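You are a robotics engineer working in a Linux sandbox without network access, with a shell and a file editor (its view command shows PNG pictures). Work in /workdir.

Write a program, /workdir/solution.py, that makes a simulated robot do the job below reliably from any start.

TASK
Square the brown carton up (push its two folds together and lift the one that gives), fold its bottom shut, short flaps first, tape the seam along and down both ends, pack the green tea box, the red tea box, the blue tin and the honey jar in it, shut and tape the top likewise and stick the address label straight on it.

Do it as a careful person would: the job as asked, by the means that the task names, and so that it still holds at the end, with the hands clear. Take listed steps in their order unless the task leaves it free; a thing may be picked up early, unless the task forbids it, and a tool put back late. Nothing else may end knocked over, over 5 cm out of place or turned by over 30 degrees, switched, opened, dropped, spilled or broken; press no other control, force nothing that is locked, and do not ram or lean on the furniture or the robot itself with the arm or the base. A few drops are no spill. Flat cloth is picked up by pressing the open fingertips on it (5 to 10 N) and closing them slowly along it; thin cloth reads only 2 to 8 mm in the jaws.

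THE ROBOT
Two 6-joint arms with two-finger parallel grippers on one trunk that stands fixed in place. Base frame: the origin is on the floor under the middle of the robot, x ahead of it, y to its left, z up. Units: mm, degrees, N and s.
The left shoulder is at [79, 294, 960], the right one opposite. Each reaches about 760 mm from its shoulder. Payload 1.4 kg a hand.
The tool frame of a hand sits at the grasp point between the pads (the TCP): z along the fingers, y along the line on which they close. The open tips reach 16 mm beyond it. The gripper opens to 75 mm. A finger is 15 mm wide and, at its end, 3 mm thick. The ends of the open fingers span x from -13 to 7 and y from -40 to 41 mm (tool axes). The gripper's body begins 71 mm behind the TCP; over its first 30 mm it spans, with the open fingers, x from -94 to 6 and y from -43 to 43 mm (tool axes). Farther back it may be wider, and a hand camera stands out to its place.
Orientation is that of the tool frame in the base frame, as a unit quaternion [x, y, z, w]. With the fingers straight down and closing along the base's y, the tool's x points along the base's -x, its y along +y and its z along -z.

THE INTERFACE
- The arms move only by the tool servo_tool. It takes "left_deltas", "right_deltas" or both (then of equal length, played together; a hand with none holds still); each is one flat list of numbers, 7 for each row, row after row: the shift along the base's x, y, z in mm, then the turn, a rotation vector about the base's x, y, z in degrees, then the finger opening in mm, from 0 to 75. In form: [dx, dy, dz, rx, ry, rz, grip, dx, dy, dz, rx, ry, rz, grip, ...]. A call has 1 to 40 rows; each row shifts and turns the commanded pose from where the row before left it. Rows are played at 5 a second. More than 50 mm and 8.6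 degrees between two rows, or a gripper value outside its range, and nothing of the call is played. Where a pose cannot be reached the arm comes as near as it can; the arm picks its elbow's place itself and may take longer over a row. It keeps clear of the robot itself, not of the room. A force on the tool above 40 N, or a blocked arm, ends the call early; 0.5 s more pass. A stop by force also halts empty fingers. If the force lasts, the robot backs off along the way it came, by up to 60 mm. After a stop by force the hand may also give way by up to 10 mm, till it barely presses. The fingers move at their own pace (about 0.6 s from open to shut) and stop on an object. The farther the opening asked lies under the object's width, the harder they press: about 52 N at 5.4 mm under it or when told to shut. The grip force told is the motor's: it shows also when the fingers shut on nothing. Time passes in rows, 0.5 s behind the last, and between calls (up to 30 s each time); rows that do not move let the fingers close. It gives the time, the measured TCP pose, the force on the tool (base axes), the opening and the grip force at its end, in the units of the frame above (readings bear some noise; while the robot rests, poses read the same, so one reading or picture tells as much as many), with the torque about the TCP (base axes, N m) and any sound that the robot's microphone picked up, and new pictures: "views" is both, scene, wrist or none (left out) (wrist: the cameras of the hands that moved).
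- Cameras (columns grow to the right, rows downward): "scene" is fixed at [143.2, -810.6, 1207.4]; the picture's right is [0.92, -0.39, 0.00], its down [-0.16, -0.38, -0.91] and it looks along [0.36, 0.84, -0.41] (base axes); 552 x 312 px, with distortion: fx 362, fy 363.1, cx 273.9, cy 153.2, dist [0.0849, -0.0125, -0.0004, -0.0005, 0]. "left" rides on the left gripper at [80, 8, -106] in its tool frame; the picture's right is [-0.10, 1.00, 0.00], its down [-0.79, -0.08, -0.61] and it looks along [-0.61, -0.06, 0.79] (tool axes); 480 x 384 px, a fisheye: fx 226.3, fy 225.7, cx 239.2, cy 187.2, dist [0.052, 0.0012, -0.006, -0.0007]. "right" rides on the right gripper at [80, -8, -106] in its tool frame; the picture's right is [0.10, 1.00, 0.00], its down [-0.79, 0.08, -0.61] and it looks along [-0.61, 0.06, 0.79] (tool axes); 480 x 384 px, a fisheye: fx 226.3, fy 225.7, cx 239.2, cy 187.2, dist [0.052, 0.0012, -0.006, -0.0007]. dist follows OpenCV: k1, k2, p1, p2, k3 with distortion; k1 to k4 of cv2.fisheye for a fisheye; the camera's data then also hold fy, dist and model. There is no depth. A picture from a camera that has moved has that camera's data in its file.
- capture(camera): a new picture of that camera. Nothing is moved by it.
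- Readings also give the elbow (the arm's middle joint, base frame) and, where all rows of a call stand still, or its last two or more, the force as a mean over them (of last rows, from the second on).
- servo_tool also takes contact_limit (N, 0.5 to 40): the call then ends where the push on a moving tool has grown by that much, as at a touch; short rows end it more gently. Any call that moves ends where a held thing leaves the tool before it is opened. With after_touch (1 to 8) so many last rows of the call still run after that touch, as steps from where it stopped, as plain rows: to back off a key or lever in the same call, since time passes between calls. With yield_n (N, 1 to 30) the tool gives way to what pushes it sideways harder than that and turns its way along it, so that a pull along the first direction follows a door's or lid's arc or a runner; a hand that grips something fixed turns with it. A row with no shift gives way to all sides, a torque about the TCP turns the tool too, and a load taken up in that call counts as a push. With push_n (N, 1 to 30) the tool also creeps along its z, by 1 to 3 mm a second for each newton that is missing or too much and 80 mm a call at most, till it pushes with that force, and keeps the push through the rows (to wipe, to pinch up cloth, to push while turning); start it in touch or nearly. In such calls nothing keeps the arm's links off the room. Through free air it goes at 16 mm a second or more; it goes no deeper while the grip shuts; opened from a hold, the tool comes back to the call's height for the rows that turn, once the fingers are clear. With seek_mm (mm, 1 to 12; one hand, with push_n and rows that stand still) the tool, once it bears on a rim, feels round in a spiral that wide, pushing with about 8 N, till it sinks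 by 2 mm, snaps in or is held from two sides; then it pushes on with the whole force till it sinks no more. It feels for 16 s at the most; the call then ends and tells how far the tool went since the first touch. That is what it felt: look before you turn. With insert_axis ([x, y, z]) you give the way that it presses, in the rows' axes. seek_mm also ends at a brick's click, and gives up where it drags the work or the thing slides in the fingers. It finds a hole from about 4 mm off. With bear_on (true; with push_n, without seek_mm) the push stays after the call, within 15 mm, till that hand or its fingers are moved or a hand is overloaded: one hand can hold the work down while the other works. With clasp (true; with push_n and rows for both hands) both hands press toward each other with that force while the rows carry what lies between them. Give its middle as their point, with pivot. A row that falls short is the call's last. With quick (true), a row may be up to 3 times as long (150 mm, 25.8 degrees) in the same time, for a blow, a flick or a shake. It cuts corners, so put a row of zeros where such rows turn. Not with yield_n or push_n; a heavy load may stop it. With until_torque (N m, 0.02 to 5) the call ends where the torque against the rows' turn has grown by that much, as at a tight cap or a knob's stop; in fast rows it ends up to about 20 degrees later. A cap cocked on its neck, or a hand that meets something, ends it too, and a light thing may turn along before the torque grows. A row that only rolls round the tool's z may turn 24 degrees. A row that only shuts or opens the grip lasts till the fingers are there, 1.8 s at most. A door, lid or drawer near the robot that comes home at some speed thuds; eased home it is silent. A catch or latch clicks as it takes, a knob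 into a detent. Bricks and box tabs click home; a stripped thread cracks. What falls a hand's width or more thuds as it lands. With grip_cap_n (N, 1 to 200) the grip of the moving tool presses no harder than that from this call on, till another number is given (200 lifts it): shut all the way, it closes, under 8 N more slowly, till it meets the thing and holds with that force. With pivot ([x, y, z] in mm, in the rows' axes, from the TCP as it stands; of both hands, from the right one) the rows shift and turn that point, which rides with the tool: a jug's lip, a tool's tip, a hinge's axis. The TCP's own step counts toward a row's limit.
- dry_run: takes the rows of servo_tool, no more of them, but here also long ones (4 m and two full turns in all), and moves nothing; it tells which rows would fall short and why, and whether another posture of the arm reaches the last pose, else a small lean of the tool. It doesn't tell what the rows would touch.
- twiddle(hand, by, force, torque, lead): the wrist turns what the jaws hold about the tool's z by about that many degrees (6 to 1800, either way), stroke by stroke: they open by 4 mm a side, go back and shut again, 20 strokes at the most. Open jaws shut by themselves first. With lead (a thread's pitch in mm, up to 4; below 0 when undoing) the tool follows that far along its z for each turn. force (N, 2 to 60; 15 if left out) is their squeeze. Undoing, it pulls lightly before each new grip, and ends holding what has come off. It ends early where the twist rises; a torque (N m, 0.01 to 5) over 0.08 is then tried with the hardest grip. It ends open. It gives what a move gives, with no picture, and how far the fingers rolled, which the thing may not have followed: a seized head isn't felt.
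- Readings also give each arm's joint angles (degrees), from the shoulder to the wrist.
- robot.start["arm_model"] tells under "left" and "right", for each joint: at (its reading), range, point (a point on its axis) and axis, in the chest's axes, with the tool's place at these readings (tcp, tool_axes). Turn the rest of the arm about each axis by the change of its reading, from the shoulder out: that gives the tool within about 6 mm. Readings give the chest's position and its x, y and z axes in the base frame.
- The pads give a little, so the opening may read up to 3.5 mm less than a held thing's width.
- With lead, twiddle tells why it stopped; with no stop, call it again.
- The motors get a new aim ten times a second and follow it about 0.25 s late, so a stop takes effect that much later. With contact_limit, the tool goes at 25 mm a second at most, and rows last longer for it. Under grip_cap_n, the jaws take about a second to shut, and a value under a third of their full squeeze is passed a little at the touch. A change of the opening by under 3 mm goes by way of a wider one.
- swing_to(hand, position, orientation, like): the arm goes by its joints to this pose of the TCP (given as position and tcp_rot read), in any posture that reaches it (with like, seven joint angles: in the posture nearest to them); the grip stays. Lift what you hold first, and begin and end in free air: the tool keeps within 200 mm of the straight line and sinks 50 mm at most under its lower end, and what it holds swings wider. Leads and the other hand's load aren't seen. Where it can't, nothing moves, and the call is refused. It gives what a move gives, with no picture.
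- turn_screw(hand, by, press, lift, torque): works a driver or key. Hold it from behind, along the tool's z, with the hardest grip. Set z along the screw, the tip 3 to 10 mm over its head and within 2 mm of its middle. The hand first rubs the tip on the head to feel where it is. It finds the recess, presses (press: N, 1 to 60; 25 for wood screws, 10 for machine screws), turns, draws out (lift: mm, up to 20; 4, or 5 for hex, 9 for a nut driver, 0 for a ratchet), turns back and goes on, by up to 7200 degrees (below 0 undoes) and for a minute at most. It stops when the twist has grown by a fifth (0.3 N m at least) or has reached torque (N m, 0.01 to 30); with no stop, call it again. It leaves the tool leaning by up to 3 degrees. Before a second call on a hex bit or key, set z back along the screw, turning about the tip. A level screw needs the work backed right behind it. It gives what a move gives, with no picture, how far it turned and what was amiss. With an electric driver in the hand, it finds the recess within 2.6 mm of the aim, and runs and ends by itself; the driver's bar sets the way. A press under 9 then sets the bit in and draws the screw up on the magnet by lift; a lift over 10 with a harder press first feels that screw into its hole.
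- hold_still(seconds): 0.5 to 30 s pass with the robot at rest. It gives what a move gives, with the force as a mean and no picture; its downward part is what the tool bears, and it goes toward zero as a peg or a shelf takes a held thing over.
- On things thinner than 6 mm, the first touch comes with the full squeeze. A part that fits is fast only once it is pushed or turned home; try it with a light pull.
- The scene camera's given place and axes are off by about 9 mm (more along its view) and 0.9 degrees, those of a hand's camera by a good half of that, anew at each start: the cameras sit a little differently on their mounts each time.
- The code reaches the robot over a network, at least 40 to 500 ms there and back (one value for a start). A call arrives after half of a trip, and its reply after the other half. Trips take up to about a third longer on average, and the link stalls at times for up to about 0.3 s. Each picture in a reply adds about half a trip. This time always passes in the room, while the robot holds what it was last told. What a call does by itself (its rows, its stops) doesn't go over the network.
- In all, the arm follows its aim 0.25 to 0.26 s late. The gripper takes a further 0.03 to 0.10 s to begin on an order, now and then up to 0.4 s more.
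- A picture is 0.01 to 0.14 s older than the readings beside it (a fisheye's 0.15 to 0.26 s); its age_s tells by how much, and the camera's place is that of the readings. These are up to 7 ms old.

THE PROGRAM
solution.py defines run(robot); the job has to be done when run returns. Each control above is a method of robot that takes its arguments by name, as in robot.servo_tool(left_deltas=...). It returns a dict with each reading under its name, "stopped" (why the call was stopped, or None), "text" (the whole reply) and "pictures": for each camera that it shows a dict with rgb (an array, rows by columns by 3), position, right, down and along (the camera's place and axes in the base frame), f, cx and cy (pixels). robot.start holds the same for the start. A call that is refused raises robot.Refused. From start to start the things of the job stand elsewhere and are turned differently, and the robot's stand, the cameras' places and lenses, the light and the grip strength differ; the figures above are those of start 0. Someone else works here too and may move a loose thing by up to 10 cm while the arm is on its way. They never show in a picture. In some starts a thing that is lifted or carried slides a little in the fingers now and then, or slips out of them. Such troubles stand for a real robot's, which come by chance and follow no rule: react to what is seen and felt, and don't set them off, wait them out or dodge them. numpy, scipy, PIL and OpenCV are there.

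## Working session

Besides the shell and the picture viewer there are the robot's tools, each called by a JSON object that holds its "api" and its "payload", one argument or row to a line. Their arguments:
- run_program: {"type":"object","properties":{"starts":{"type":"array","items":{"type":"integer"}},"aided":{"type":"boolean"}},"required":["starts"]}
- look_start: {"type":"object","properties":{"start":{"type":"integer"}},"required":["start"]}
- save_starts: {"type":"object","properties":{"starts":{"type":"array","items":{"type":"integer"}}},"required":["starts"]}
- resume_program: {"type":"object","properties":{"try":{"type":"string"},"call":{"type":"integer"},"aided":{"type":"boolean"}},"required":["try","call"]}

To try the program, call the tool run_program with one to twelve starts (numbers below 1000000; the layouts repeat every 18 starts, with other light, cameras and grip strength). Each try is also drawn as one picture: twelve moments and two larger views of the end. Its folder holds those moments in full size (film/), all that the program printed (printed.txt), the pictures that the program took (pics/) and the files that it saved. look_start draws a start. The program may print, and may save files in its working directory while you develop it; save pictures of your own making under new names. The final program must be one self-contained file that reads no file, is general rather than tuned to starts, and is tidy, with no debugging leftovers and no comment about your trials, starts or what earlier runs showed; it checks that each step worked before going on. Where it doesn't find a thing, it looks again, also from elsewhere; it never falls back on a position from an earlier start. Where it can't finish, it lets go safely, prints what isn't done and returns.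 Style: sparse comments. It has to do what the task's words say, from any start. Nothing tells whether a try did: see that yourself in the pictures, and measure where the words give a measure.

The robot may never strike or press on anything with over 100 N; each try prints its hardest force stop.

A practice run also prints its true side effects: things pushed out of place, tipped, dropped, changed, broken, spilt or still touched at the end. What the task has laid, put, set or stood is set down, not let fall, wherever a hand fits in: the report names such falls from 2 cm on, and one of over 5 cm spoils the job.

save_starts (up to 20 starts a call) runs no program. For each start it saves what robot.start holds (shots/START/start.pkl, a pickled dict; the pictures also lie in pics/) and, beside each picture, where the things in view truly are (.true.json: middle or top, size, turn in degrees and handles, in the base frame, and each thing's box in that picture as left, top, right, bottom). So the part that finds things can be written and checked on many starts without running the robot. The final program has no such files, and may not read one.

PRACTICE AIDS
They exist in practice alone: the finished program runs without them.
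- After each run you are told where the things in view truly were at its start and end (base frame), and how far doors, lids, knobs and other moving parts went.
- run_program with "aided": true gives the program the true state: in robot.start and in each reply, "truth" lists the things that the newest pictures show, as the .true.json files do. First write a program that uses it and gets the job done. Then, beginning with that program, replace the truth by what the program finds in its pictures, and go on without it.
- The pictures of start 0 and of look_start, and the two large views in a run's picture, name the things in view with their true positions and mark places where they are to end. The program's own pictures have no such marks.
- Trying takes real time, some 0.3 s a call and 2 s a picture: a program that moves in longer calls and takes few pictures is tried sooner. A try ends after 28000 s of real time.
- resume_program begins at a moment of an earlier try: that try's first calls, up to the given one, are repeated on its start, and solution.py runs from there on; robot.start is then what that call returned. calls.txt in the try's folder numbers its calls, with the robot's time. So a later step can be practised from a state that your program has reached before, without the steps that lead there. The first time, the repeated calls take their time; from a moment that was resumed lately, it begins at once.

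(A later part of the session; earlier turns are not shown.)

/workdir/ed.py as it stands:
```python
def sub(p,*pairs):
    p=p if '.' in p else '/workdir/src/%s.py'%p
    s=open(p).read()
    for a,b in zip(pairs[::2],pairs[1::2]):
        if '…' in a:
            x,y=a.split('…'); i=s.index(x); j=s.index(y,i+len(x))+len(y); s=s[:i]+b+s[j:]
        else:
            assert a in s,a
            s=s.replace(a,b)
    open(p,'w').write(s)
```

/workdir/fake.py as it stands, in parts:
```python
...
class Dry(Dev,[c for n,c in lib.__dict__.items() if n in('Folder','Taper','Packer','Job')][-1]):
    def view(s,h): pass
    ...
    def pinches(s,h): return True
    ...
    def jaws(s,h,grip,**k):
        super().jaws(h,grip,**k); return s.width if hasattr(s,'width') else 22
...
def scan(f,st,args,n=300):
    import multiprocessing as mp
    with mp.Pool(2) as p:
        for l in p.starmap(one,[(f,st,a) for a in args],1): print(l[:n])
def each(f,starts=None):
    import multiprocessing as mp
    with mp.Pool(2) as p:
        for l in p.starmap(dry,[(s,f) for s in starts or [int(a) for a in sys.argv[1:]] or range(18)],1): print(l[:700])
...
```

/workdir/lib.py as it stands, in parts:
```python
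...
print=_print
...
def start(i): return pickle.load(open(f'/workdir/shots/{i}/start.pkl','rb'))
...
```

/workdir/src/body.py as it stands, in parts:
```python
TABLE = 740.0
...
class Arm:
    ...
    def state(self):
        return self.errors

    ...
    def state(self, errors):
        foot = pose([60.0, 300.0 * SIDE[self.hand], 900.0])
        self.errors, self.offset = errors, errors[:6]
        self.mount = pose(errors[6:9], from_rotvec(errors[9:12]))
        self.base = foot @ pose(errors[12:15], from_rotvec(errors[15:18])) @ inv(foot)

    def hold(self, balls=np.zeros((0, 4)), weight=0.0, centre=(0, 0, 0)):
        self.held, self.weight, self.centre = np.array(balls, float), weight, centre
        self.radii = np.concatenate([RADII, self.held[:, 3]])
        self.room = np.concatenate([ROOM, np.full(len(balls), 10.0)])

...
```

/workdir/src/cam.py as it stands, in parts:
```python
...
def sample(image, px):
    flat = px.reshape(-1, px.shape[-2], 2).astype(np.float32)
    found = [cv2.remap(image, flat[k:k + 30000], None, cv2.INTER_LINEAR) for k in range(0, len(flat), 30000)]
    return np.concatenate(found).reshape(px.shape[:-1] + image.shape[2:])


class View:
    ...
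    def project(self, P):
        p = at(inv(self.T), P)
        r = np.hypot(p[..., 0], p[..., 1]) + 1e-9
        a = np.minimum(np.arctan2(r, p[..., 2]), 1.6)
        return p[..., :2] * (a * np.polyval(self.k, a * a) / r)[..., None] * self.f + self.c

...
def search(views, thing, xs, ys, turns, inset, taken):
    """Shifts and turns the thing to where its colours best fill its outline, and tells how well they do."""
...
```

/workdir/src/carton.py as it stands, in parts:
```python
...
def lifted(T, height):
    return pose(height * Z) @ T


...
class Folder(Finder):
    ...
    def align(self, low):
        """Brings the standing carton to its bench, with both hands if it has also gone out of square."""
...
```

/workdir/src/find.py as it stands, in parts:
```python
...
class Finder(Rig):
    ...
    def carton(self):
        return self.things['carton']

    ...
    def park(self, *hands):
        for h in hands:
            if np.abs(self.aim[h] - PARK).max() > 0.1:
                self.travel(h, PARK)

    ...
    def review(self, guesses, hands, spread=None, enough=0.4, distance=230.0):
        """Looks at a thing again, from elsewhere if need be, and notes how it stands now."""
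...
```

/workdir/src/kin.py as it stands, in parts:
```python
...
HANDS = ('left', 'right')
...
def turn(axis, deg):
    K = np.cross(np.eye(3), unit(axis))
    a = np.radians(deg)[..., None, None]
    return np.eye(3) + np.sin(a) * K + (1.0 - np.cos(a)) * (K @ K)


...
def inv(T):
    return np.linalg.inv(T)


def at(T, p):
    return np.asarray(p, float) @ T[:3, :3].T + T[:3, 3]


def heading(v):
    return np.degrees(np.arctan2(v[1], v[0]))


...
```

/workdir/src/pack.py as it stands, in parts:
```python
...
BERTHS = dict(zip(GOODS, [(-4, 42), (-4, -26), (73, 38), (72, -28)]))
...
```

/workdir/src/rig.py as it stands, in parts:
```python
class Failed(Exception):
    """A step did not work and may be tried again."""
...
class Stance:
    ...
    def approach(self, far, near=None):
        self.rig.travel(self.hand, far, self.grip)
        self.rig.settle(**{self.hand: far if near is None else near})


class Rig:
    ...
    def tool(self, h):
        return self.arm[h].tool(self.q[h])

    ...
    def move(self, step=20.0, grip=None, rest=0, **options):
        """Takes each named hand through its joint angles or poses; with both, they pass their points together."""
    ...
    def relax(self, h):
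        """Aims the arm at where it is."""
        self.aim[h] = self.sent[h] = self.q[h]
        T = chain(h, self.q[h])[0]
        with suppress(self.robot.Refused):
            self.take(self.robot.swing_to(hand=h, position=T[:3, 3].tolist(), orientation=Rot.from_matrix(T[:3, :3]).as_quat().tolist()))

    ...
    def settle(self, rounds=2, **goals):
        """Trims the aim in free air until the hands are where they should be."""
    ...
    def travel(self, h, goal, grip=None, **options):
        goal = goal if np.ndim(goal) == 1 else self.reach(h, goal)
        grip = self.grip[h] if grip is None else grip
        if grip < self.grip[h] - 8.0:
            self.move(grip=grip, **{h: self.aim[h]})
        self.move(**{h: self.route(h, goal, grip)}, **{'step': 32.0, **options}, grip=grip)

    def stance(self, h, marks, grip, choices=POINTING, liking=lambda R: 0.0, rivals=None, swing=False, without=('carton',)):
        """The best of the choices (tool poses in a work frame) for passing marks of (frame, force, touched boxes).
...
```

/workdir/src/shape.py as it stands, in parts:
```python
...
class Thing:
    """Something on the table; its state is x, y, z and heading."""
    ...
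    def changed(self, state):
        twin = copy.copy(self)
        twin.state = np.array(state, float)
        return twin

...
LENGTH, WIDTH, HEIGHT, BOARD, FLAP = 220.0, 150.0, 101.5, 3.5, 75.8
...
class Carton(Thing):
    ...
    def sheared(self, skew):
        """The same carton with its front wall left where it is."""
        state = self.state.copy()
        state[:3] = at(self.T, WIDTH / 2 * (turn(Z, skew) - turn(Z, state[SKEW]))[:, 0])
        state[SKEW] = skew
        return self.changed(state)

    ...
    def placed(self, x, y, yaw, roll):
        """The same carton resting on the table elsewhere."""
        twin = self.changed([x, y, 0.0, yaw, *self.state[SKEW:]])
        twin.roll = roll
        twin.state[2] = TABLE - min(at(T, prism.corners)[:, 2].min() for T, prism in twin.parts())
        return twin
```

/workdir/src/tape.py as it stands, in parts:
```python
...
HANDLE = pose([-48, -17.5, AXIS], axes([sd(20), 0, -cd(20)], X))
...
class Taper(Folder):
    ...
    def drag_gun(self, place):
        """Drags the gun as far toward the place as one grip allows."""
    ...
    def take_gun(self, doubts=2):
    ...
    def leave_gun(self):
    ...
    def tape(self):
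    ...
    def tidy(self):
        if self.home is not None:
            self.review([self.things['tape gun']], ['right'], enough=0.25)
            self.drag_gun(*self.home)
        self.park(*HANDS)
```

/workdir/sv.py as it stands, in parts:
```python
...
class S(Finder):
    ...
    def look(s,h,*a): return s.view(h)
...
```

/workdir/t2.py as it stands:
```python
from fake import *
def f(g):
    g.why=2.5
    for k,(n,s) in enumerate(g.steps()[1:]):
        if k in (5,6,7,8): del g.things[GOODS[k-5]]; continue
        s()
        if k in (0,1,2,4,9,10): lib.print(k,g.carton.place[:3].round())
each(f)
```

View /workdir/v/a.png

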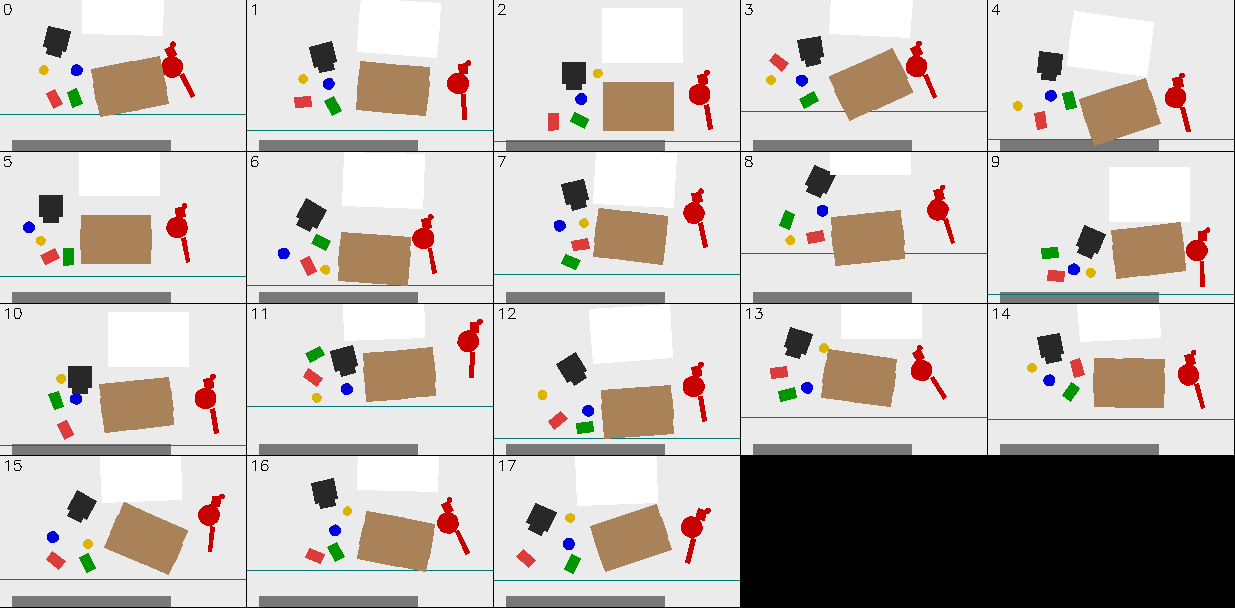

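```bash
cd /workdir && python3 - <<'E'
from ed import sub
sub('cam','''            seen = sample(image, view.project(probes @ np.swapaxes(R, 1, 2) + (centre + shifts[:, :3])[:, None]))
''','''            seen = np.concatenate([sample(image, view.project(probes @ turn(Z, -s[:, 3]) + (centre + s[:, :3])[:, None]))
                                   for s in np.array_split(shifts, 1 + len(shifts) // 4000)])
''','''    R = turn(Z, shifts[:, 3])
''','')
sub('find','''        for ranges in (None, (30, 30, min(turns, 10)), (120, 120, turns)):
            for guess in guesses:''','''        widest = (280, 280, min(3 * turns, 180))
        for ranges in (None, (30, 30, min(turns, 10)), (120, 120, turns), widest):
            for guess in guesses[:1] if ranges is widest else guesses:''')
sub('rig','''    def withdraw(''','''    def pinches(self, h):
        return 1.0 < self.now[h + '_opening'] < 16.0

    def holds(self, h):
        return self.now[h + '_opening'] > 16.0

    def withdraw(''')
sub('carton','''    def pinches(self, h):
        return 1.0 < self.now[h + '_opening'] < 16.0

''','')
sub('tape',"gun = self.seek('tape gun', 0.25)","gun = self.review([self.things['tape gun']], ['right'], enough=0.25)",
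'''                plain = gun.changed([0, 0, TABLE, 0])
''','''                if self.home is None and not self.astray:
                    self.home = gun.state[[0, 1, 3]]
                plain = gun.changed([0, 0, TABLE, 0])
''',
'''    home = rest = None
''','''    home = rest = None
    astray = cut = False
''',
'''        self.move(10.0, right=lifted(T, 80.0))
        del self.things['tape gun']
        self.rest = T
''','''        self.rest, self.astray = self.rest if self.astray else T, False
        del self.things['tape gun']
        self.move(10.0, right=lifted(T, 80.0))
''',
'''        T = self.rest
        self.travel(…heading(gun[:, 0])])
''','''        """Lays the gun back; if it has slipped, it lies somewhere on the way."""
        T, gun = self.rest, self.rest @ inv(HANDLE)
        gun = Thing('tape gun', [*gun[:2, 3], TABLE, heading(gun[:, 0])])
        if self.holds('right'):
            self.travel('right', lifted(T, 60.0), step=25.0)
            self.settle(right=lifted(T, 25.0))
            self.move(6.0, right=lifted(T, -2.0))
        self.astray = not self.holds('right')
        self.arm['right'].hold()
        self.move(right=self.aim['right'])
        self.jaws('right', 60.0)
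        if self.astray:
            gun.state[:2] += 0.4 * (self.carton.state[:2] - gun.state[:2])
        else:
            self.move(right=lifted(T, 60.0))
        self.things['tape gun'] = gun
''',
'''        gun.approach(start(35.0), start(15.0))
''','''        gun.approach(start(35.0), start(15.0))
        if not self.holds('right'):
            raise Failed('the tape gun has slipped')
''',
'''            raise Failed('the tape is not cut')
''','''            raise Failed('the tape is not cut')
        self.cut = True
''',
'''        self.align(False)
        self.tape()
''','''        if not self.cut:
            self.align(False)
            self.tape()
        if self.astray:
            self.take_gun()
            self.leave_gun()
        self.cut = False
''',
'''        if self.home is not None:…        self.park(*HANDS)''','''        if self.home is not None:
            gun = self.review([self.things['tape gun']], ['right'], enough=0.25)
            for _ in range(3):
                if np.abs((gun.state[[0, 1, 3]] - self.home) * [1, 1, 2]).max() > 20.0:
                    gun = self.drag_gun(self.home)
        self.park(*HANDS)''')
sub('pack','''    def holds(self, h):
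        return self.now[h + '_opening'] > 16.0

''','','''    load = None
''','''    load = lost = None
''',
'''"""Returns what was picked up to its place; if it has slipped, it lies somewhere under the hand."""''','''"""Returns what was picked up to its place; if it has slipped, it lies somewhere on the way."""''',
'''            thing.state[:2] = self.tool(h)[:2, 3]
''','''            thing.state[:2] += 0.3 * (self.tool(h)[:2, 3] - thing.state[:2])
            self.lost = thing
''',
'''    def relay(''','''    def regain(self, thing):
        """Looks for what has slipped, in the carton and else on the table."""
        T = self.carton.T
        inside = thing.changed([*T[:2, 3], TABLE + 2 * BOARD, self.carton.state[3]])
        views = [self.look('right', inside.state[:3], 340.0, Z + lean * T[:3, 1]) for lean in (0.12, -0.12)]
        taken = [at(T, [*berth, 0])[:2] for name, berth in BERTHS.items() if name not in self.things]
        score = search(views, inside, *[range(-110, 111, 4)] * 2, range(0, 180, 10), 4.0, taken)
        if score > 0.3 and np.all(np.abs(at(inv(T), inside.state[:3])[:2]) < [LENGTH / 2, WIDTH / 2]):
            del self.things[thing.name]
        else:
            self.review([thing], HANDS, distance=300.0)
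        self.lost = None

    def relay(''',
'''        for _ in range(8):
            if name not in self.things:''','''        if self.lost:
            self.regain(self.lost)
        for _ in range(8):
            if name not in self.things:''',
'''        stance.approach(stance(frames[-1]))
''','''        stance.approach(stance(frames[-1]))
        if not self.holds(h):
            raise Failed(f'the {name} has slipped')
''')
E
cat > t.py <<'E'
from fake import *
def f(g,*a):
    g.why=.5
    g.things['carton']=g.carton.sheared(90).placed(412,-170,-54,0)
    if a: g.things['tape gun'].state[[0,1,3]]=a; g.things['leaflet'].state[0]+=60
    d=g.drag_gun
    def dd(p): lib.print(g.things['tape gun'].state[[0,1,3]].round(),'>'); r=d(p); lib.print(r.state[[0,1,3]].round()); return r
    g.drag_gun=dd
    g.take_gun(); g.leave_gun()
    if not a: g.tidy()
each(f,[5,11,15,17]); scan(f,8,[(677,-293,112),(600,-370,100),(600,-450,70),(560,-400,140)])
E
python3 t.py| sed 's/\.[] ]/ /g; s/cpu[0-9]* t[0-9]* //'
```

```text
5 [ 468 -466 10  >; [ 456 -478 36 ; [ 456 -478 36  >; [ 468 -466 10 
11 [ 667 -691 -2  >; [ 530 -632 22 ; [ 530 -632 22  >; [ 667 -691 -2 
15 [ 552 -624 -6  >; [ 523 -631 22 ; [ 523 -631 22  >; [ 552 -624 -6 
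17 [ 488 -560 -15  >; [ 468 -574 21 ; [ 468 -574 21  >; [ 488 -560 -15 
(677, -293, 112) [ 677 -293 112  >; drag_gun r 1.8; [ 636 -287 85 ; [ 636 -287 85  >; drag_gun r 0.9; [ 606 -285 66 
(600, -370, 100) [ 600 -370 100  >; drag_gun r 0.5; [ 566 -348 68 
(600, -450, 70) [ 600 -450 70  >; drag_gun r 0.8; [ 569 -433 56 
(560, -400, 140) [ 560 -400 140  >; [ 519 -380 78 
```

```bash
cd /workdir && python3 - <<'E'
from ed import sub
sub('rig','''            for h in rows[0]:
                self.relax(h)''','''            for h in HANDS:
                self.relax(h)''')
E
python3 t2.py 12 13 | cut -c1-300; ./mk 0 14
```

```text
12 cpu81 t946 0 [ 409. -222. -91.]; 1 [ 412. -173. -53.]; 2 [ 412. -173. -53.]; 4 [ 413. -171. -55.]; 9 [ 413. -171. -55.]; 10 [ 413. -171. -55.]
13 cpu81 t941 0 [483. -79. -94.]; 1 [ 415. -170. -53.]; 2 [ 415. -170. -53.]; 4 [ 414. -170. -54.]; 9 [ 414. -170. -54.]; 10 [ 414. -170. -54.]
09:41:05
```

{"api": "run_program", "payload": {
  "starts": [26,30,31,39,40,45,47,51],
  "aided": true
}}

```text
start 26: the program ran to its end; ended at 1760 s after 730 calls; force stops 0; side effects: none; picture: runs/066_start26/film.png
truly, at the start (base frame, mm): brown carton middle [441.0, -113.0, 742.0], turned -85.0 degrees; green tea box middle [540.0, 236.0, 760.0], turned -21.0 degrees; brown carton inside top [396.0, -117.0, 818.0], turned -85.0 degrees; red tea box middle [454.0, 88.0, 760.0], turned -79.0 degrees; blue tin middle [591.0, 52.0, 760.0], turned 122.0 degrees; honey jar middle [435.0, 220.0, 760.0], turned -70.0 degrees; address label middle [727.0, 74.0, 815.0], turned -114.0 degrees; brown carton left bottom flap middle [353.0, -86.0, 748.0], turned to 0.0 degrees (shut 90.0, open 0.0); brown carton front bottom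 flap middle [352.0, -121.0, 742.0], turned to 0.0 degrees (shut 90.0, open 0.0); brown carton left wall middle [437.0, -78.0, 748.0], turned to 2.0 degrees (shut 90.0, open 0.0); brown carton back bottom flap middle [366.0, -271.0, 751.0], turned to 0.0 degrees (shut 90.0, open 0.0); brown carton left top flap middle [522.0, -71.0, 748.0], turned to 0.0 degrees (shut 90.0, open 0.0); brown carton right bottom flap middle [373.0, -305.0, 744.0], turned to -0.0 degrees (shut 90.0, open 0.0); brown carton back wall middle [454.0, -263.0, 751.0], turned to 178.0 degrees (shut 90.0, open 0.0); brown carton front top flap middle [529.0, -105.0, 742.0], turned to 0.0 degrees (shut 90.0, open 0.0); brown carton right wall middle [457.0, -298.0, 744.0], turned to 2.0 degrees (shut 90.0, open 0.0)
truly, at the end (base frame, mm): brown carton middle [504.0, -133.0, 792.0], turned -50.0 degrees; address label middle [423.0, -205.0, 845.0], turned -141.0 degrees; brown carton back top flap middle [416.0, -207.0, 843.0], turned to 90.2 degrees (shut 90.0, open 0.0); brown carton right top flap middle [492.0, -239.0, 839.0], turned to 89.9 degrees (shut 90.0, open 0.0); brown carton back wall middle [387.0, -232.0, 792.0], turned to 90.5 degrees (shut 90.0, open 0.0); brown carton right wall middle [517.0, -268.0, 792.0], turned to 89.5 degrees (shut 90.0, open 0.0); brown carton front top flap middle [475.0, -157.0, 843.0], turned to 90.2 degrees (shut 90.0, open 0.0); brown carton left top flap middle [398.0, -126.0, 837.0], turned to 93.2 degrees (shut 90.0, open 0.0); brown carton back bottom flap middle [416.0, -207.0, 742.0], turned to 90.0 degrees (shut 90.0, open 0.0); red tape gun middle [567.0, -569.0, 769.0], turned 27.0 degrees; brown carton left wall middle [374.0, -96.0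, 792.0], turned to 89.5 degrees (shut 90.0, open 0.0)
truly, parts that move: brown carton left bottom flap turns from 90 (shut) to 0 (open) degrees: 0 at the start, 0 to 154.4 on the way, 89.7 at the end; brown carton front bottom flap turns from 90 (shut) to 0 (open) degrees: 0 at the start, -3.5 to 90.3 on the way, 90 at the end; brown carton left wall turns from 90 (shut) to 0 (open) degrees: 2 at the start, 2 to 135 on the way, 89.5 at the end; brown carton back bottom flap turns from 90 (shut) to 0 (open) degrees: 0 at the start, -7.9 to 90.3 on the way, 90 at the end; brown carton left top flap turns from 90 (shut) to 0 (open) degrees: 0 at the start, 0 to 154.5 on the way, 93.2 at the end; brown carton right bottom flap turns from 90 (shut) to 0 (open) degrees: -0 at the start, -0.1 to 101.3 on the way, 89.7 at the end; brown carton back wall turns from 90 (shut) to 0 (open) degrees: 178 at the start, 45 to 178 on the way, 90.5 at the end; brown carton front top flap turns from 90 (shut) to 0 (open) degrees: 0 at the start, -8.7 to 90.3 on the way, 90.2 at the end

start 30: the program ran to its end; ended at 1575 s after 670 calls; force stops 0; side effects: tape gun is still touched; picture: runs/066_start30/film.png
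truly, at the start (base frame, mm): brown carton middle [327.0, -201.0, 742.0], turned -86.0 degrees; green tea box middle [251.0, 0.0, 760.0], turned 98.0 degrees; brown carton inside top [282.0, -205.0, 818.0], turned -86.0 degrees; red tea box middle [289.0, 144.0, 760.0], turned 130.0 degrees; blue tin middle [339.0, -16.0, 760.0], turned -156.0 degrees; honey jar middle [421.0, 225.0, 760.0], turned 180.0 degrees; address label middle [541.0, 54.0, 815.0], turned -58.0 degrees; brown carton left bottom flap middle [239.0, -173.0, 748.0], turned to 0.0 degrees (shut 90.0, open 0.0); brown carton left wall middle [324.0, -166.0, 748.0], turned to 2.0 degrees (shut 90.0, open 0.0); brown carton front bottom flap middle [238.0, -208.0, 742.0], turned to 0.0 degrees (shut 90.0, open 0.0); brown carton left top flap middle [409.0, -160.0, 748.0], turned to 0.0 degrees (shut 90.0, open 0.0); brown carton front top flap middle [415.0, -195.0, 742.0], turned to 0.0 degrees (shut 90.0, open 0.0); brown carton back wall middle [338.0, -351.0, 751.0], turned to 178.0 degrees (shut 90.0, open 0.0); brown carton back bottom flap middle [249.0, -358.0, 751.0], turned to 0.0 degrees (shut 90.0, open 0.0); brown carton back top flap middle [427.0, -344.0, 751.0], turned to 0.0 degrees (shut 90.0, open 0.0); label feeder middle [562.0, 68.0, 777.0], turned -58.0 degrees
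truly, at the end (base frame, mm): brown carton middle [505.0, -186.0, 792.0], turned -54.0 degrees; brown carton inside top [443.0, -232.0, 748.0], turned -54.0 degrees; red tea box middle [420.0, -235.0, 766.0], turned 127.0 degrees; honey jar middle [470.0, -307.0, 768.0], turned 64.0 degrees; address label middle [541.0, 54.0, 815.0], turned -58.0 degrees; red tape gun middle [247.0, -385.0, 1367.0], turned -14.0 degrees
truly, parts that move: brown carton left bottom flap turns from 90 (shut) to 0 (open) degrees: 0 at the start, 0 to 156.3 on the way, 89.7 at the end; brown carton left wall turns from 90 (shut) to 0 (open) degrees: 2 at the start, 2 to 135 on the way, 89.8 at the end; brown carton front bottom flap turns from 90 (shut) to 0 (open) degrees: 0 at the start, -2.1 to 90.3 on the way, 90 at the end; brown carton left top flap turns from 90 (shut) to 0 (open) degrees: 0 at the start, 0 to 153.5 on the way, 92.5 at the end; brown carton front top flap turns from 90 (shut) to 0 (open) degrees: 0 at the start, -25.5 to 90.3 on the way, 53.3 at the end; brown carton back wall turns from 90 (shut) to 0 (open) degrees: 178 at the start, 45 to 178 on the way, 90.2 at the end; brown carton back bottom flap turns from 90 (shut) to 0 (open) degrees: 0 at the start, -8.5 to 90.3 on the way, 90 at the end; brown carton back top flap turns from 90 (shut) to 0 (open) degrees: 0 at the start, -2.4 to 90.3 on the way, 52 at the end

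start 31: the program ran to its end; ended at 1720 s after 710 calls; force stops 0; side effects: none; picture: runs/066_start31/film.png
truly, at the start (base frame, mm): brown carton middle [520.0, -68.0, 742.0], turned -98.0 degrees; green tea box middle [424.0, 234.0, 760.0], turned 103.0 degrees; brown carton inside top [476.0, -62.0, 818.0], turned -98.0 degrees; red tea box middle [540.0, 278.0, 760.0], turned 96.0 degrees; blue tin middle [459.0, 132.0, 760.0], turned -4.0 degrees; honey jar middle [668.0, 44.0, 760.0], turned -41.0 degrees; address label middle [678.0, 189.0, 815.0], turned -109.0 degrees; brown carton front bottom flap middle [432.0, -56.0, 742.0], turned to 0.0 degrees (shut 90.0, open 0.0); brown carton left bottom flap middle [441.0, -22.0, 748.0], turned to 0.0 degrees (shut 90.0, open 0.0); brown carton back bottom flap middle [411.0, -205.0, 751.0], turned to 0.0 degrees (shut 90.0, open 0.0); brown carton right bottom flap middle [411.0, -240.0, 744.0], turned to -0.0 degrees (shut 90.0, open 0.0); brown carton left wall middle [525.0, -34.0, 748.0], turned to 2.0 degrees (shut 90.0, open 0.0); brown carton back wall middle [499.0, -217.0, 751.0], turned to 178.0 degrees (shut 90.0, open 0.0); brown carton right wall middle [495.0, -252.0, 744.0], turned to 2.0 degrees (shut 90.0, open 0.0); brown carton left top flap middle [609.0, -45.0, 748.0], turned to 0.0 degrees (shut 90.0, open 0.0); brown carton front top flap middle [608.0, -81.0, 742.0], turned to 0.0 degrees (shut 90.0, open 0.0)
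truly, at the end (base frame, mm): brown carton middle [460.0, -137.0, 792.0], turned -55.0 degrees; address label middle [377.0, -200.0, 845.0], turned -146.0 degrees; brown carton right top flap middle [439.0, -242.0, 839.0], turned to 89.9 degrees (shut 90.0, open 0.0); brown carton back top flap middle [365.0, -203.0, 843.0], turned to 90.2 degrees (shut 90.0, open 0.0); brown carton right wall middle [460.0, -273.0, 792.0], turned to 89.9 degrees (shut 90.0, open 0.0); brown carton back wall middle [333.0, -225.0, 792.0], turned to 90.1 degrees (shut 90.0, open 0.0); red tape gun middle [527.0, -497.0, 769.0], turned 31.0 degrees; brown carton front top flap middle [428.0, -159.0, 843.0], turned to 90.2 degrees (shut 90.0, open 0.0); brown carton left top flap middle [354.0, -121.0, 838.0], turned to 92.0 degrees (shut 90.0, open 0.0); brown carton left wall middle [333.0, -89.0, 792.0], turned to 89.9 degrees (shut 90.0, open 0.0)
truly, parts that move: brown carton front bottom flap turns from 90 (shut) to 0 (open) degrees: 0 at the start, -1.5 to 90.3 on the way, 90 at the end; brown carton left bottom flap turns from 90 (shut) to 0 (open) degrees: 0 at the start, 0 to 153.3 on the way, 89.7 at the end; brown carton back bottom flap turns from 90 (shut) to 0 (open) degrees: 0 at the start, -8.4 to 90.3 on the way, 90 at the end; brown carton right bottom flap turns from 90 (shut) to 0 (open) degrees: -0 at the start, -0.1 to 100.1 on the way, 89.7 at the end; brown carton left wall turns from 90 (shut) to 0 (open) degrees: 2 at the start, 2 to 135 on the way, 89.9 at the end; brown carton back wall turns from 90 (shut) to 0 (open) degrees: 178 at the start, 45 to 178 on the way, 90.1 at the end; brown carton right wall turns from 90 (shut) to 0 (open) degrees: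 2 at the start, 2 to 135 on the way, 89.9 at the end; brown carton left top flap turns from 90 (shut) to 0 (open) degrees: 0 at the start, 0 to 152.4 on the way, 92 at the end

start 39: the program ran to its end; ended at 1021 s after 284 calls; force stops 0; side effects: none; picture: runs/066_start39/film.png
truly, at the start (base frame, mm): brown carton middle [424.0, -136.0, 742.0], turned -66.0 degrees; green tea box middle [374.0, 121.0, 760.0], turned -60.0 degrees; brown carton inside top [383.0, -154.0, 818.0], turned -66.0 degrees; red tea box middle [573.0, 281.0, 760.0], turned -131.0 degrees; blue tin middle [476.0, 160.0, 760.0], turned 101.0 degrees; honey jar middle [478.0, 323.0, 760.0], turned 65.0 degrees; address label middle [615.0, 108.0, 815.0], turned -81.0 degrees; brown carton left bottom flap middle [332.0, -139.0, 748.0], turned to 0.0 degrees (shut 90.0, open 0.0); brown carton front bottom flap middle [343.0, -173.0, 742.0], turned to 0.0 degrees (shut 90.0, open 0.0); brown carton left wall middle [409.0, -104.0, 748.0], turned to 2.0 degrees (shut 90.0, open 0.0); brown carton left top flap middle [487.0, -69.0, 748.0], turned to 0.0 degrees (shut 90.0, open 0.0); brown carton front top flap middle [505.0, -99.0, 742.0], turned to 0.0 degrees (shut 90.0, open 0.0); brown carton back bottom flap middle [405.0, -309.0, 751.0], turned to 0.0 degrees (shut 90.0, open 0.0); brown carton back wall middle [486.0, -272.0, 751.0], turned to 178.0 degrees (shut 90.0, open 0.0); brown carton right bottom flap middle [423.0, -340.0, 744.0], turned to -0.0 degrees (shut 90.0, open 0.0); brown carton right wall middle [500.0, -305.0, 744.0], turned to 2.0 degrees (shut 90.0, open 0.0)
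truly, at the end (base frame, mm): brown carton middle [330.0, -192.0, 866.0], turned -52.0 degrees; green tea box middle [381.0, 154.0, 760.0], turned -51.0 degrees; brown carton inside top [391.0, -145.0, 911.0], turned -52.0 degrees; address label middle [615.0, 108.0, 815.0], turned -81.0 degrees; brown carton right bottom flap middle [458.0, -233.0, 951.0], turned to 1.5 degrees (shut 90.0, open 0.0); brown carton front bottom flap middle [330.0, -192.0, 955.0], turned to 0.1 degrees (shut 90.0, open 0.0); brown carton right wall middle [459.0, -234.0, 866.0], turned to 90.1 degrees (shut 90.0, open 0.0); red tape gun middle [520.0, -465.0, 769.0], turned 23.0 degrees; brown carton right top flap middle [459.0, -234.0, 782.0], turned to -0.0 degrees (shut 90.0, open 0.0); brown carton front top flap middle [330.0, -192.0, 778.0], turned to 0.7 degrees (shut 90.0, open 0.0); brown carton back bottom flap middle [447.0, -101.0, 955.0], turned to 7.6 degrees (shut 90.0, open 0.0); brown carton left bottom flap middle [323.0, -57.0, 951.0], turned to 1.4 degrees (shut 90.0, open 0.0); brown carton back wall middle [451.0, -98.0, 866.0], turned to 89.9 degrees (shut 90.0, open 0.0); brown carton left wall middle [322.0, -56.0, 866.0], turned to 90.1 degrees (shut 90.0, open 0.0); brown carton back top flap middle [451.0, -98.0, 778.0], turned to 0.1 degrees (shut 90.0, open 0.0); brown carton left top flap middle [324.0, -59.0, 782.0], turned to 4.4 degrees (shut 90.0, open 0.0)
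truly, parts that move: brown carton left bottom flap turns from 90 (shut) to 0 (open) degrees: 0 at the start, -4.9 to 2.7 on the way, 1.4 at the end; brown carton front bottom flap turns from 90 (shut) to 0 (open) degrees: 0 at the start, -1 to 5.1 on the way, 0.1 at the end; brown carton left wall turns from 90 (shut) to 0 (open) degrees: 2 at the start, 2 to 135 on the way, 90.1 at the end; brown carton left top flap turns from 90 (shut) to 0 (open) degrees: 0 at the start, 0 to 13.2 on the way, 4.4 at the end; brown carton front top flap turns from 90 (shut) to 0 (open) degrees: 0 at the start, -1.2 to 1.4 on the way, 0.7 at the end; brown carton back bottom flap turns from 90 (shut) to 0 (open) degrees: 0 at the start, -1.2 to 24.6 on the way, 7.6 at the end; brown carton back wall turns from 90 (shut) to 0 (open) degrees: 178 at the start, 45 to 178 on the way, 89.9 at the end; brown carton right bottom flap turns from 90 (shut) to 0 (open) degrees: -0 at the start, -3 to 5.9 on the way, 1.5 at the end

start 40: the program ran to its end; ended at 2087 s after 836 calls; force stops 0; side effects: parcel back is still touched; picture: runs/066_start40/film.png
truly, at the start (base frame, mm): brown carton middle [288.0, -143.0, 742.0], turned -72.0 degrees; green tea box middle [371.0, 51.0, 760.0], turned 12.0 degrees; brown carton inside top [246.0, -156.0, 818.0], turned -72.0 degrees; red tea box middle [265.0, 202.0, 760.0], turned -172.0 degrees; blue tin middle [397.0, 150.0, 760.0], turned 157.0 degrees; honey jar middle [342.0, 324.0, 760.0], turned -33.0 degrees; address label middle [536.0, 156.0, 815.0], turned -96.0 degrees; brown carton left wall middle [277.0, -109.0, 748.0], turned to 2.0 degrees (shut 90.0, open 0.0); brown carton left top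 flap middle [358.0, -83.0, 748.0], turned to 0.0 degrees (shut 90.0, open 0.0); brown carton front top flap middle [373.0, -115.0, 742.0], turned to 0.0 degrees (shut 90.0, open 0.0); brown carton left bottom flap middle [197.0, -136.0, 748.0], turned to 0.0 degrees (shut 90.0, open 0.0); brown carton front bottom flap middle [204.0, -170.0, 742.0], turned to 0.0 degrees (shut 90.0, open 0.0); brown carton back wall middle [335.0, -285.0, 751.0], turned to 178.0 degrees (shut 90.0, open 0.0); brown carton back top flap middle [420.0, -257.0, 751.0], turned to 0.0 degrees (shut 90.0, open 0.0); brown carton back bottom flap middle [251.0, -313.0, 751.0], turned to 0.0 degrees (shut 90.0, open 0.0); carton leaflet middle [620.0, -157.0, 873.0], turned -98.0 degrees
truly, at the end (base frame, mm): brown carton middle [350.0, -121.0, 792.0], turned -56.0 degrees; green tea box middle [327.0, -138.0, 767.0], turned -58.0 degrees; red tea box middle [266.0, -170.0, 766.0], turned -56.0 degrees; blue tin middle [366.0, -200.0, 767.0], turned 96.0 degrees; honey jar middle [304.0, -233.0, 768.0], turned -169.0 degrees; address label middle [536.0, 156.0, 815.0], turned -96.0 degrees; brown carton right top flap middle [327.0, -225.0, 841.0], turned to 86.9 degrees (shut 90.0, open 0.0); red tape gun middle [380.0, -520.0, 769.0], turned 16.0 degrees; brown carton right wall middle [348.0, -257.0, 792.0], turned to 90.0 degrees (shut 90.0, open 0.0); brown carton back top flap middle [239.0, -195.0, 876.0], turned to 31.5 degrees (shut 90.0, open 0.0); brown carton front top flap middle [326.0, -137.0, 868.0], turned to 49.1 degrees (shut 90.0, open 0.0); brown carton back wall middle [222.0, -206.0, 793.0], turned to 90.0 degrees (shut 90.0, open 0.0); brown carton right bottom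 flap middle [327.0, -225.0, 746.0], turned to 89.7 degrees (shut 90.0, open 0.0); brown carton back bottom flap middle [254.0, -185.0, 742.0], turned to 89.9 degrees (shut 90.0, open 0.0); brown carton left top flap middle [245.0, -102.0, 837.0], turned to 93.6 degrees (shut 90.0, open 0.0); brown carton front bottom flap middle [318.0, -143.0, 742.0], turned to 89.9 degrees (shut 90.0, open 0.0)
truly, parts that move: brown carton left wall turns from 90 (shut) to 0 (open) degrees: 2 at the start, 2 to 135 on the way, 90.1 at the end; brown carton left top flap turns from 90 (shut) to 0 (open) degrees: 0 at the start, 0 to 155.2 on the way, 93.6 at the end; brown carton front top flap turns from 90 (shut) to 0 (open) degrees: 0 at the start, -9.1 to 90.3 on the way, 49.1 at the end; brown carton left bottom flap turns from 90 (shut) to 0 (open) degrees: 0 at the start, 0 to 152.6 on the way, 89.7 at the end; brown carton front bottom flap turns from 90 (shut) to 0 (open) degrees: 0 at the start, -2.9 to 90.3 on the way, 89.9 at the end; brown carton back wall turns from 90 (shut) to 0 (open) degrees: 178 at the start, 45 to 178 on the way, 90 at the end; brown carton back top flap turns from 90 (shut) to 0 (open) degrees: 0 at the start, -3.1 to 62.5 on the way, 31.5 at the end; brown carton back bottom flap turns from 90 (shut) to 0 (open) degrees: 0 at the start, -10 to 90.3 on the way, 89.9 at the end

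start 45: the program ran to its end; ended at 1396 s after 566 calls; force stops 1, the hardest at 43 N; side effects: none; picture: runs/066_start45/film.png
truly, at the start (base frame, mm): brown carton middle [372.0, -291.0, 742.0], turned -84.0 degrees; green tea box middle [369.0, 155.0, 760.0], turned 95.0 degrees; brown carton inside top [328.0, -296.0, 818.0], turned -84.0 degrees; red tea box middle [249.0, 121.0, 760.0], turned 86.0 degrees; blue tin middle [282.0, 29.0, 760.0], turned 179.0 degrees; honey jar middle [264.0, -61.0, 760.0], turned -51.0 degrees; address label middle [409.0, -50.0, 815.0], turned -112.0 degrees; brown carton left bottom flap middle [284.0, -266.0, 748.0], turned to 0.0 degrees (shut 90.0, open 0.0); brown carton left wall middle [368.0, -256.0, 748.0], turned to 2.0 degrees (shut 90.0, open 0.0); brown carton front bottom flap middle [284.0, -301.0, 742.0], turned to 0.0 degrees (shut 90.0, open 0.0); brown carton left top flap middle [453.0, -247.0, 748.0], turned to 0.0 degrees (shut 90.0, open 0.0); brown carton front top flap middle [460.0, -281.0, 742.0], turned to 0.0 degrees (shut 90.0, open 0.0); brown carton back bottom flap middle [301.0, -450.0, 751.0], turned to 0.0 degrees (shut 90.0, open 0.0); label feeder middle [433.0, -60.0, 777.0], turned -112.0 degrees; brown carton back wall middle [389.0, -440.0, 751.0], turned to 178.0 degrees (shut 90.0, open 0.0); brown carton right bottom flap middle [309.0, -485.0, 744.0], turned to -0.0 degrees (shut 90.0, open 0.0)
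truly, at the end (base frame, mm): brown carton middle [323.0, -293.0, 866.0], turned -59.0 degrees; green tea box middle [369.0, 155.0, 760.0], turned 95.0 degrees; brown carton inside top [389.0, -253.0, 911.0], turned -59.0 degrees; red tea box middle [249.0, 121.0, 760.0], turned 86.0 degrees; blue tin middle [282.0, 29.0, 760.0], turned 179.0 degrees; honey jar middle [264.0, -61.0, 760.0], turned -51.0 degrees; address label middle [409.0, -50.0, 815.0], turned -112.0 degrees; brown carton right bottom flap middle [427.0, -316.0, 913.0], turned to 90.0 degrees (shut 90.0, open 0.0); brown carton front bottom flap middle [356.0, -273.0, 917.0], turned to 90.3 degrees (shut 90.0, open 0.0); brown carton right wall middle [447.0, -349.0, 866.0], turned to 90.0 degrees (shut 90.0, open 0.0); brown carton back bottom flap middle [422.0, -233.0, 917.0], turned to 90.3 degrees (shut 90.0, open 0.0); brown carton left bottom flap middle [351.0, -190.0, 911.0], turned to 93.3 degrees (shut 90.0, open 0.0); brown carton right top flap middle [447.0, -349.0, 782.0], turned to -0.0 degrees (shut 90.0, open 0.0); brown carton front top flap middle [324.0, -293.0, 778.0], turned to 0.7 degrees (shut 90.0, open 0.0); brown carton back wall middle [455.0, -214.0, 866.0], turned to 90.0 degrees (shut 90.0, open 0.0); brown carton left wall middle [331.0, -157.0, 866.0], turned to 90.0 degrees (shut 90.0, open 0.0)
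truly, parts that move: brown carton left bottom flap turns from 90 (shut) to 0 (open) degrees: 0 at the start, -1.1 to 154.8 on the way, 93.3 at the end; brown carton left wall turns from 90 (shut) to 0 (open) degrees: 2 at the start, 2 to 135 on the way, 90 at the end; brown carton front bottom flap turns from 90 (shut) to 0 (open) degrees: 0 at the start, -1.8 to 90.3 on the way, 90.3 at the end; brown carton left top flap turns from 90 (shut) to 0 (open) degrees: 0 at the start, 0 to 1.3 on the way, 0.9 at the end; brown carton front top flap turns from 90 (shut) to 0 (open) degrees: 0 at the start, -1.4 to 1.8 on the way, 0.7 at the end; brown carton back bottom flap turns from 90 (shut) to 0 (open) degrees: 0 at the start, -15.4 to 90.3 on the way, 90.3 at the end; brown carton back wall turns from 90 (shut) to 0 (open) degrees: 178 at the start, 45 to 178 on the way, 90 at the end; brown carton right bottom flap turns from 90 (shut) to 0 (open) degrees: -0 at the start, -0 to 99.8 on the way, 90 at the end

start 47: the program ran to its end; ended at 370 s after 139 calls; force stops 0; side effects: none; picture: runs/066_start47/film.png
truly, at the start (base frame, mm): brown carton middle [523.0, -248.0, 742.0], turned -86.0 degrees; green tea box middle [635.0, 121.0, 760.0], turned -61.0 degrees; brown carton inside top [479.0, -252.0, 818.0], turned -86.0 degrees; red tea box middle [513.0, 134.0, 760.0], turned 55.0 degrees; blue tin middle [452.0, -45.0, 760.0], turned -126.0 degrees; honey jar middle [406.0, 113.0, 760.0], turned -31.0 degrees; address label middle [583.0, -39.0, 815.0], turned -76.0 degrees; brown carton left bottom flap middle [436.0, -220.0, 748.0], turned to 0.0 degrees (shut 90.0, open 0.0); brown carton front bottom flap middle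 [435.0, -255.0, 742.0], turned to 0.0 degrees (shut 90.0, open 0.0); brown carton left wall middle [520.0, -213.0, 748.0], turned to 2.0 degrees (shut 90.0, open 0.0); brown carton back bottom flap middle [446.0, -405.0, 751.0], turned to 0.0 degrees (shut 90.0, open 0.0); brown carton right bottom flap middle [453.0, -439.0, 744.0], turned to -0.0 degrees (shut 90.0, open 0.0); brown carton back wall middle [535.0, -398.0, 751.0], turned to 178.0 degrees (shut 90.0, open 0.0); brown carton left top flap middle [605.0, -207.0, 748.0], turned to 0.0 degrees (shut 90.0, open 0.0); brown carton front top flap middle [612.0, -242.0, 742.0], turned to 0.0 degrees (shut 90.0, open 0.0); brown carton right wall middle [537.0, -433.0, 744.0], turned to 2.0 degrees (shut 90.0, open 0.0)
truly, at the end (base frame, mm): brown carton middle [536.0, -292.0, 742.0], turned -93.0 degrees; green tea box middle [635.0, 121.0, 760.0], turned -61.0 degrees; brown carton inside top [491.0, -289.0, 819.0], turned -93.0 degrees; red tea box middle [513.0, 134.0, 760.0], turned 55.0 degrees; blue tin middle [452.0, -45.0, 760.0], turned -126.0 degrees; honey jar middle [406.0, 113.0, 760.0], turned -31.0 degrees; address label middle [583.0, -39.0, 815.0], turned -76.0 degrees; brown carton back bottom flap middle [439.0, -436.0, 751.0], turned to 0.1 degrees (shut 90.0, open 0.0); brown carton right bottom flap middle [440.0, -471.0, 745.0], turned to 0.2 degrees (shut 90.0, open 0.0); brown carton back wall middle [527.0, -441.0, 751.0], turned to 178.0 degrees (shut 90.0, open 0.0); brown carton front bottom flap middle [447.0, -287.0, 742.0], turned to -0.0 degrees (shut 90.0, open 0.0); brown carton right wall middle [525.0, -477.0, 744.0], turned to 2.0 degrees (shut 90.0, open 0.0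); brown carton left bottom flap middle [453.0, -252.0, 748.0], turned to 0.4 degrees (shut 90.0, open 0.0); brown carton left wall middle [538.0, -257.0, 748.0], turned to 2.0 degrees (shut 90.0, open 0.0); brown carton back top flap middle [616.0, -446.0, 751.0], turned to 0.0 degrees (shut 90.0, open 0.0); brown carton right top flap middle [610.0, -481.0, 744.0], turned to 0.0 degrees (shut 90.0, open 0.0)
truly, parts that move: brown carton left bottom flap turns from 90 (shut) to 0 (open) degrees: 0 at the start, 0 to 0.4 on the way, 0.4 at the end; brown carton front bottom flap turns from 90 (shut) to 0 (open) degrees: 0 at the start, 0 to 0 on the way, -0 at the end; brown carton left wall turns from 90 (shut) to 0 (open) degrees: 2 at the start, 2 to 2 on the way, 2 at the end; brown carton back bottom flap turns from 90 (shut) to 0 (open) degrees: 0 at the start, 0 to 0.2 on the way, 0.1 at the end; brown carton right bottom flap turns from 90 (shut) to 0 (open) degrees: -0 at the start, -0 to 0.3 on the way, 0.2 at the end; brown carton back wall turns from 90 (shut) to 0 (open) degrees: 178 at the start, 178 to 178 on the way, 178 at the end; brown carton left top flap turns from 90 (shut) to 0 (open) degrees: 0 at the start, 0 to 0 on the way, 0 at the end; brown carton front top flap turns from 90 (shut) to 0 (open) degrees: 0 at the start, 0 to 0.1 on the way, 0.1 at the end

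start 51: the program ran to its end; ended at 1974 s after 763 calls; force stops 0; side effects: none; picture: runs/066_start51/film.png
truly, at the start (base frame, mm): green tea box middle [336.0, 21.0, 760.0], turned 25.0 degrees; brown carton inside top [453.0, -203.0, 818.0], turned -114.0 degrees; red tea box middle [351.0, 187.0, 760.0], turned -129.0 degrees; blue tin middle [473.0, 202.0, 760.0], turned 53.0 degrees; honey jar middle [436.0, 17.0, 760.0], turned -40.0 degrees; address label middle [617.0, 64.0, 815.0], turned -119.0 degrees; brown carton front bottom flap middle [412.0, -186.0, 742.0], turned to 0.0 degrees (shut 90.0, open 0.0); brown carton left bottom flap middle [430.0, -155.0, 748.0], turned to 0.0 degrees (shut 90.0, open 0.0); brown carton back bottom flap middle [352.0, -323.0, 751.0], turned to 0.0 degrees (shut 90.0, open 0.0); brown carton left wall middle [508.0, -189.0, 748.0], turned to 2.0 degrees (shut 90.0, open 0.0); brown carton right bottom flap middle [342.0, -357.0, 744.0], turned to -0.0 degrees (shut 90.0, open 0.0); brown carton back wall middle [434.0, -359.0, 751.0], turned to 178.0 degrees (shut 90.0, open 0.0); brown carton right wall middle [419.0, -391.0, 744.0], turned to 2.0 degrees (shut 90.0, open 0.0); brown carton left top flap middle [586.0, -223.0, 748.0], turned to 0.0 degrees (shut 90.0, open 0.0); brown carton front top flap middle [575.0, -257.0, 742.0], turned to 0.0 degrees (shut 90.0, open 0.0); brown carton back top flap middle [515.0, -394.0, 751.0], turned to 0.0 degrees (shut 90.0, open 0.0)
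truly, at the end (base frame, mm): brown carton middle [465.0, -132.0, 792.0], turned -55.0 degrees; address label middle [382.0, -193.0, 845.0], turned -145.0 degrees; brown carton right top flap middle [446.0, -237.0, 839.0], turned to 89.9 degrees (shut 90.0, open 0.0); brown carton back top flap middle [372.0, -199.0, 843.0], turned to 90.1 degrees (shut 90.0, open 0.0); brown carton right wall middle [468.0, -268.0, 792.0], turned to 89.7 degrees (shut 90.0, open 0.0); brown carton back wall middle [341.0, -221.0, 792.0], turned to 90.3 degrees (shut 90.0, open 0.0); brown carton front top flap middle [434.0, -154.0, 843.0], turned to 90.2 degrees (shut 90.0, open 0.0); brown carton left top flap middle [360.0, -116.0, 838.0], turned to 91.3 degrees (shut 90.0, open 0.0); red tape gun middle [555.0, -619.0, 769.0], turned -5.0 degrees; brown carton left wall middle [338.0, -85.0, 792.0], turned to 89.7 degrees (shut 90.0, open 0.0)
truly, parts that move: brown carton front bottom flap turns from 90 (shut) to 0 (open) degrees: 0 at the start, -1.7 to 90.3 on the way, 90 at the end; brown carton left bottom flap turns from 90 (shut) to 0 (open) degrees: 0 at the start, 0 to 151.9 on the way, 89.7 at the end; brown carton back bottom flap turns from 90 (shut) to 0 (open) degrees: 0 at the start, -7.1 to 90.3 on the way, 90 at the end; brown carton left wall turns from 90 (shut) to 0 (open) degrees: 2 at the start, 2 to 135 on the way, 89.7 at the end; brown carton right bottom flap turns from 90 (shut) to 0 (open) degrees: -0 at the start, -0.1 to 99.4 on the way, 89.7 at the end; brown carton back wall turns from 90 (shut) to 0 (open) degrees: 178 at the start, 45 to 178 on the way, 90.3 at the end; brown carton right wall turns from 90 (shut) to 0 (open) degrees: 2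 at the start, 2 to 135 on the way, 89.7 at the end; brown carton left top flap turns from 90 (shut) to 0 (open) degrees: 0 at the start, 0 to 151 on the way, 91.3 at the end
```

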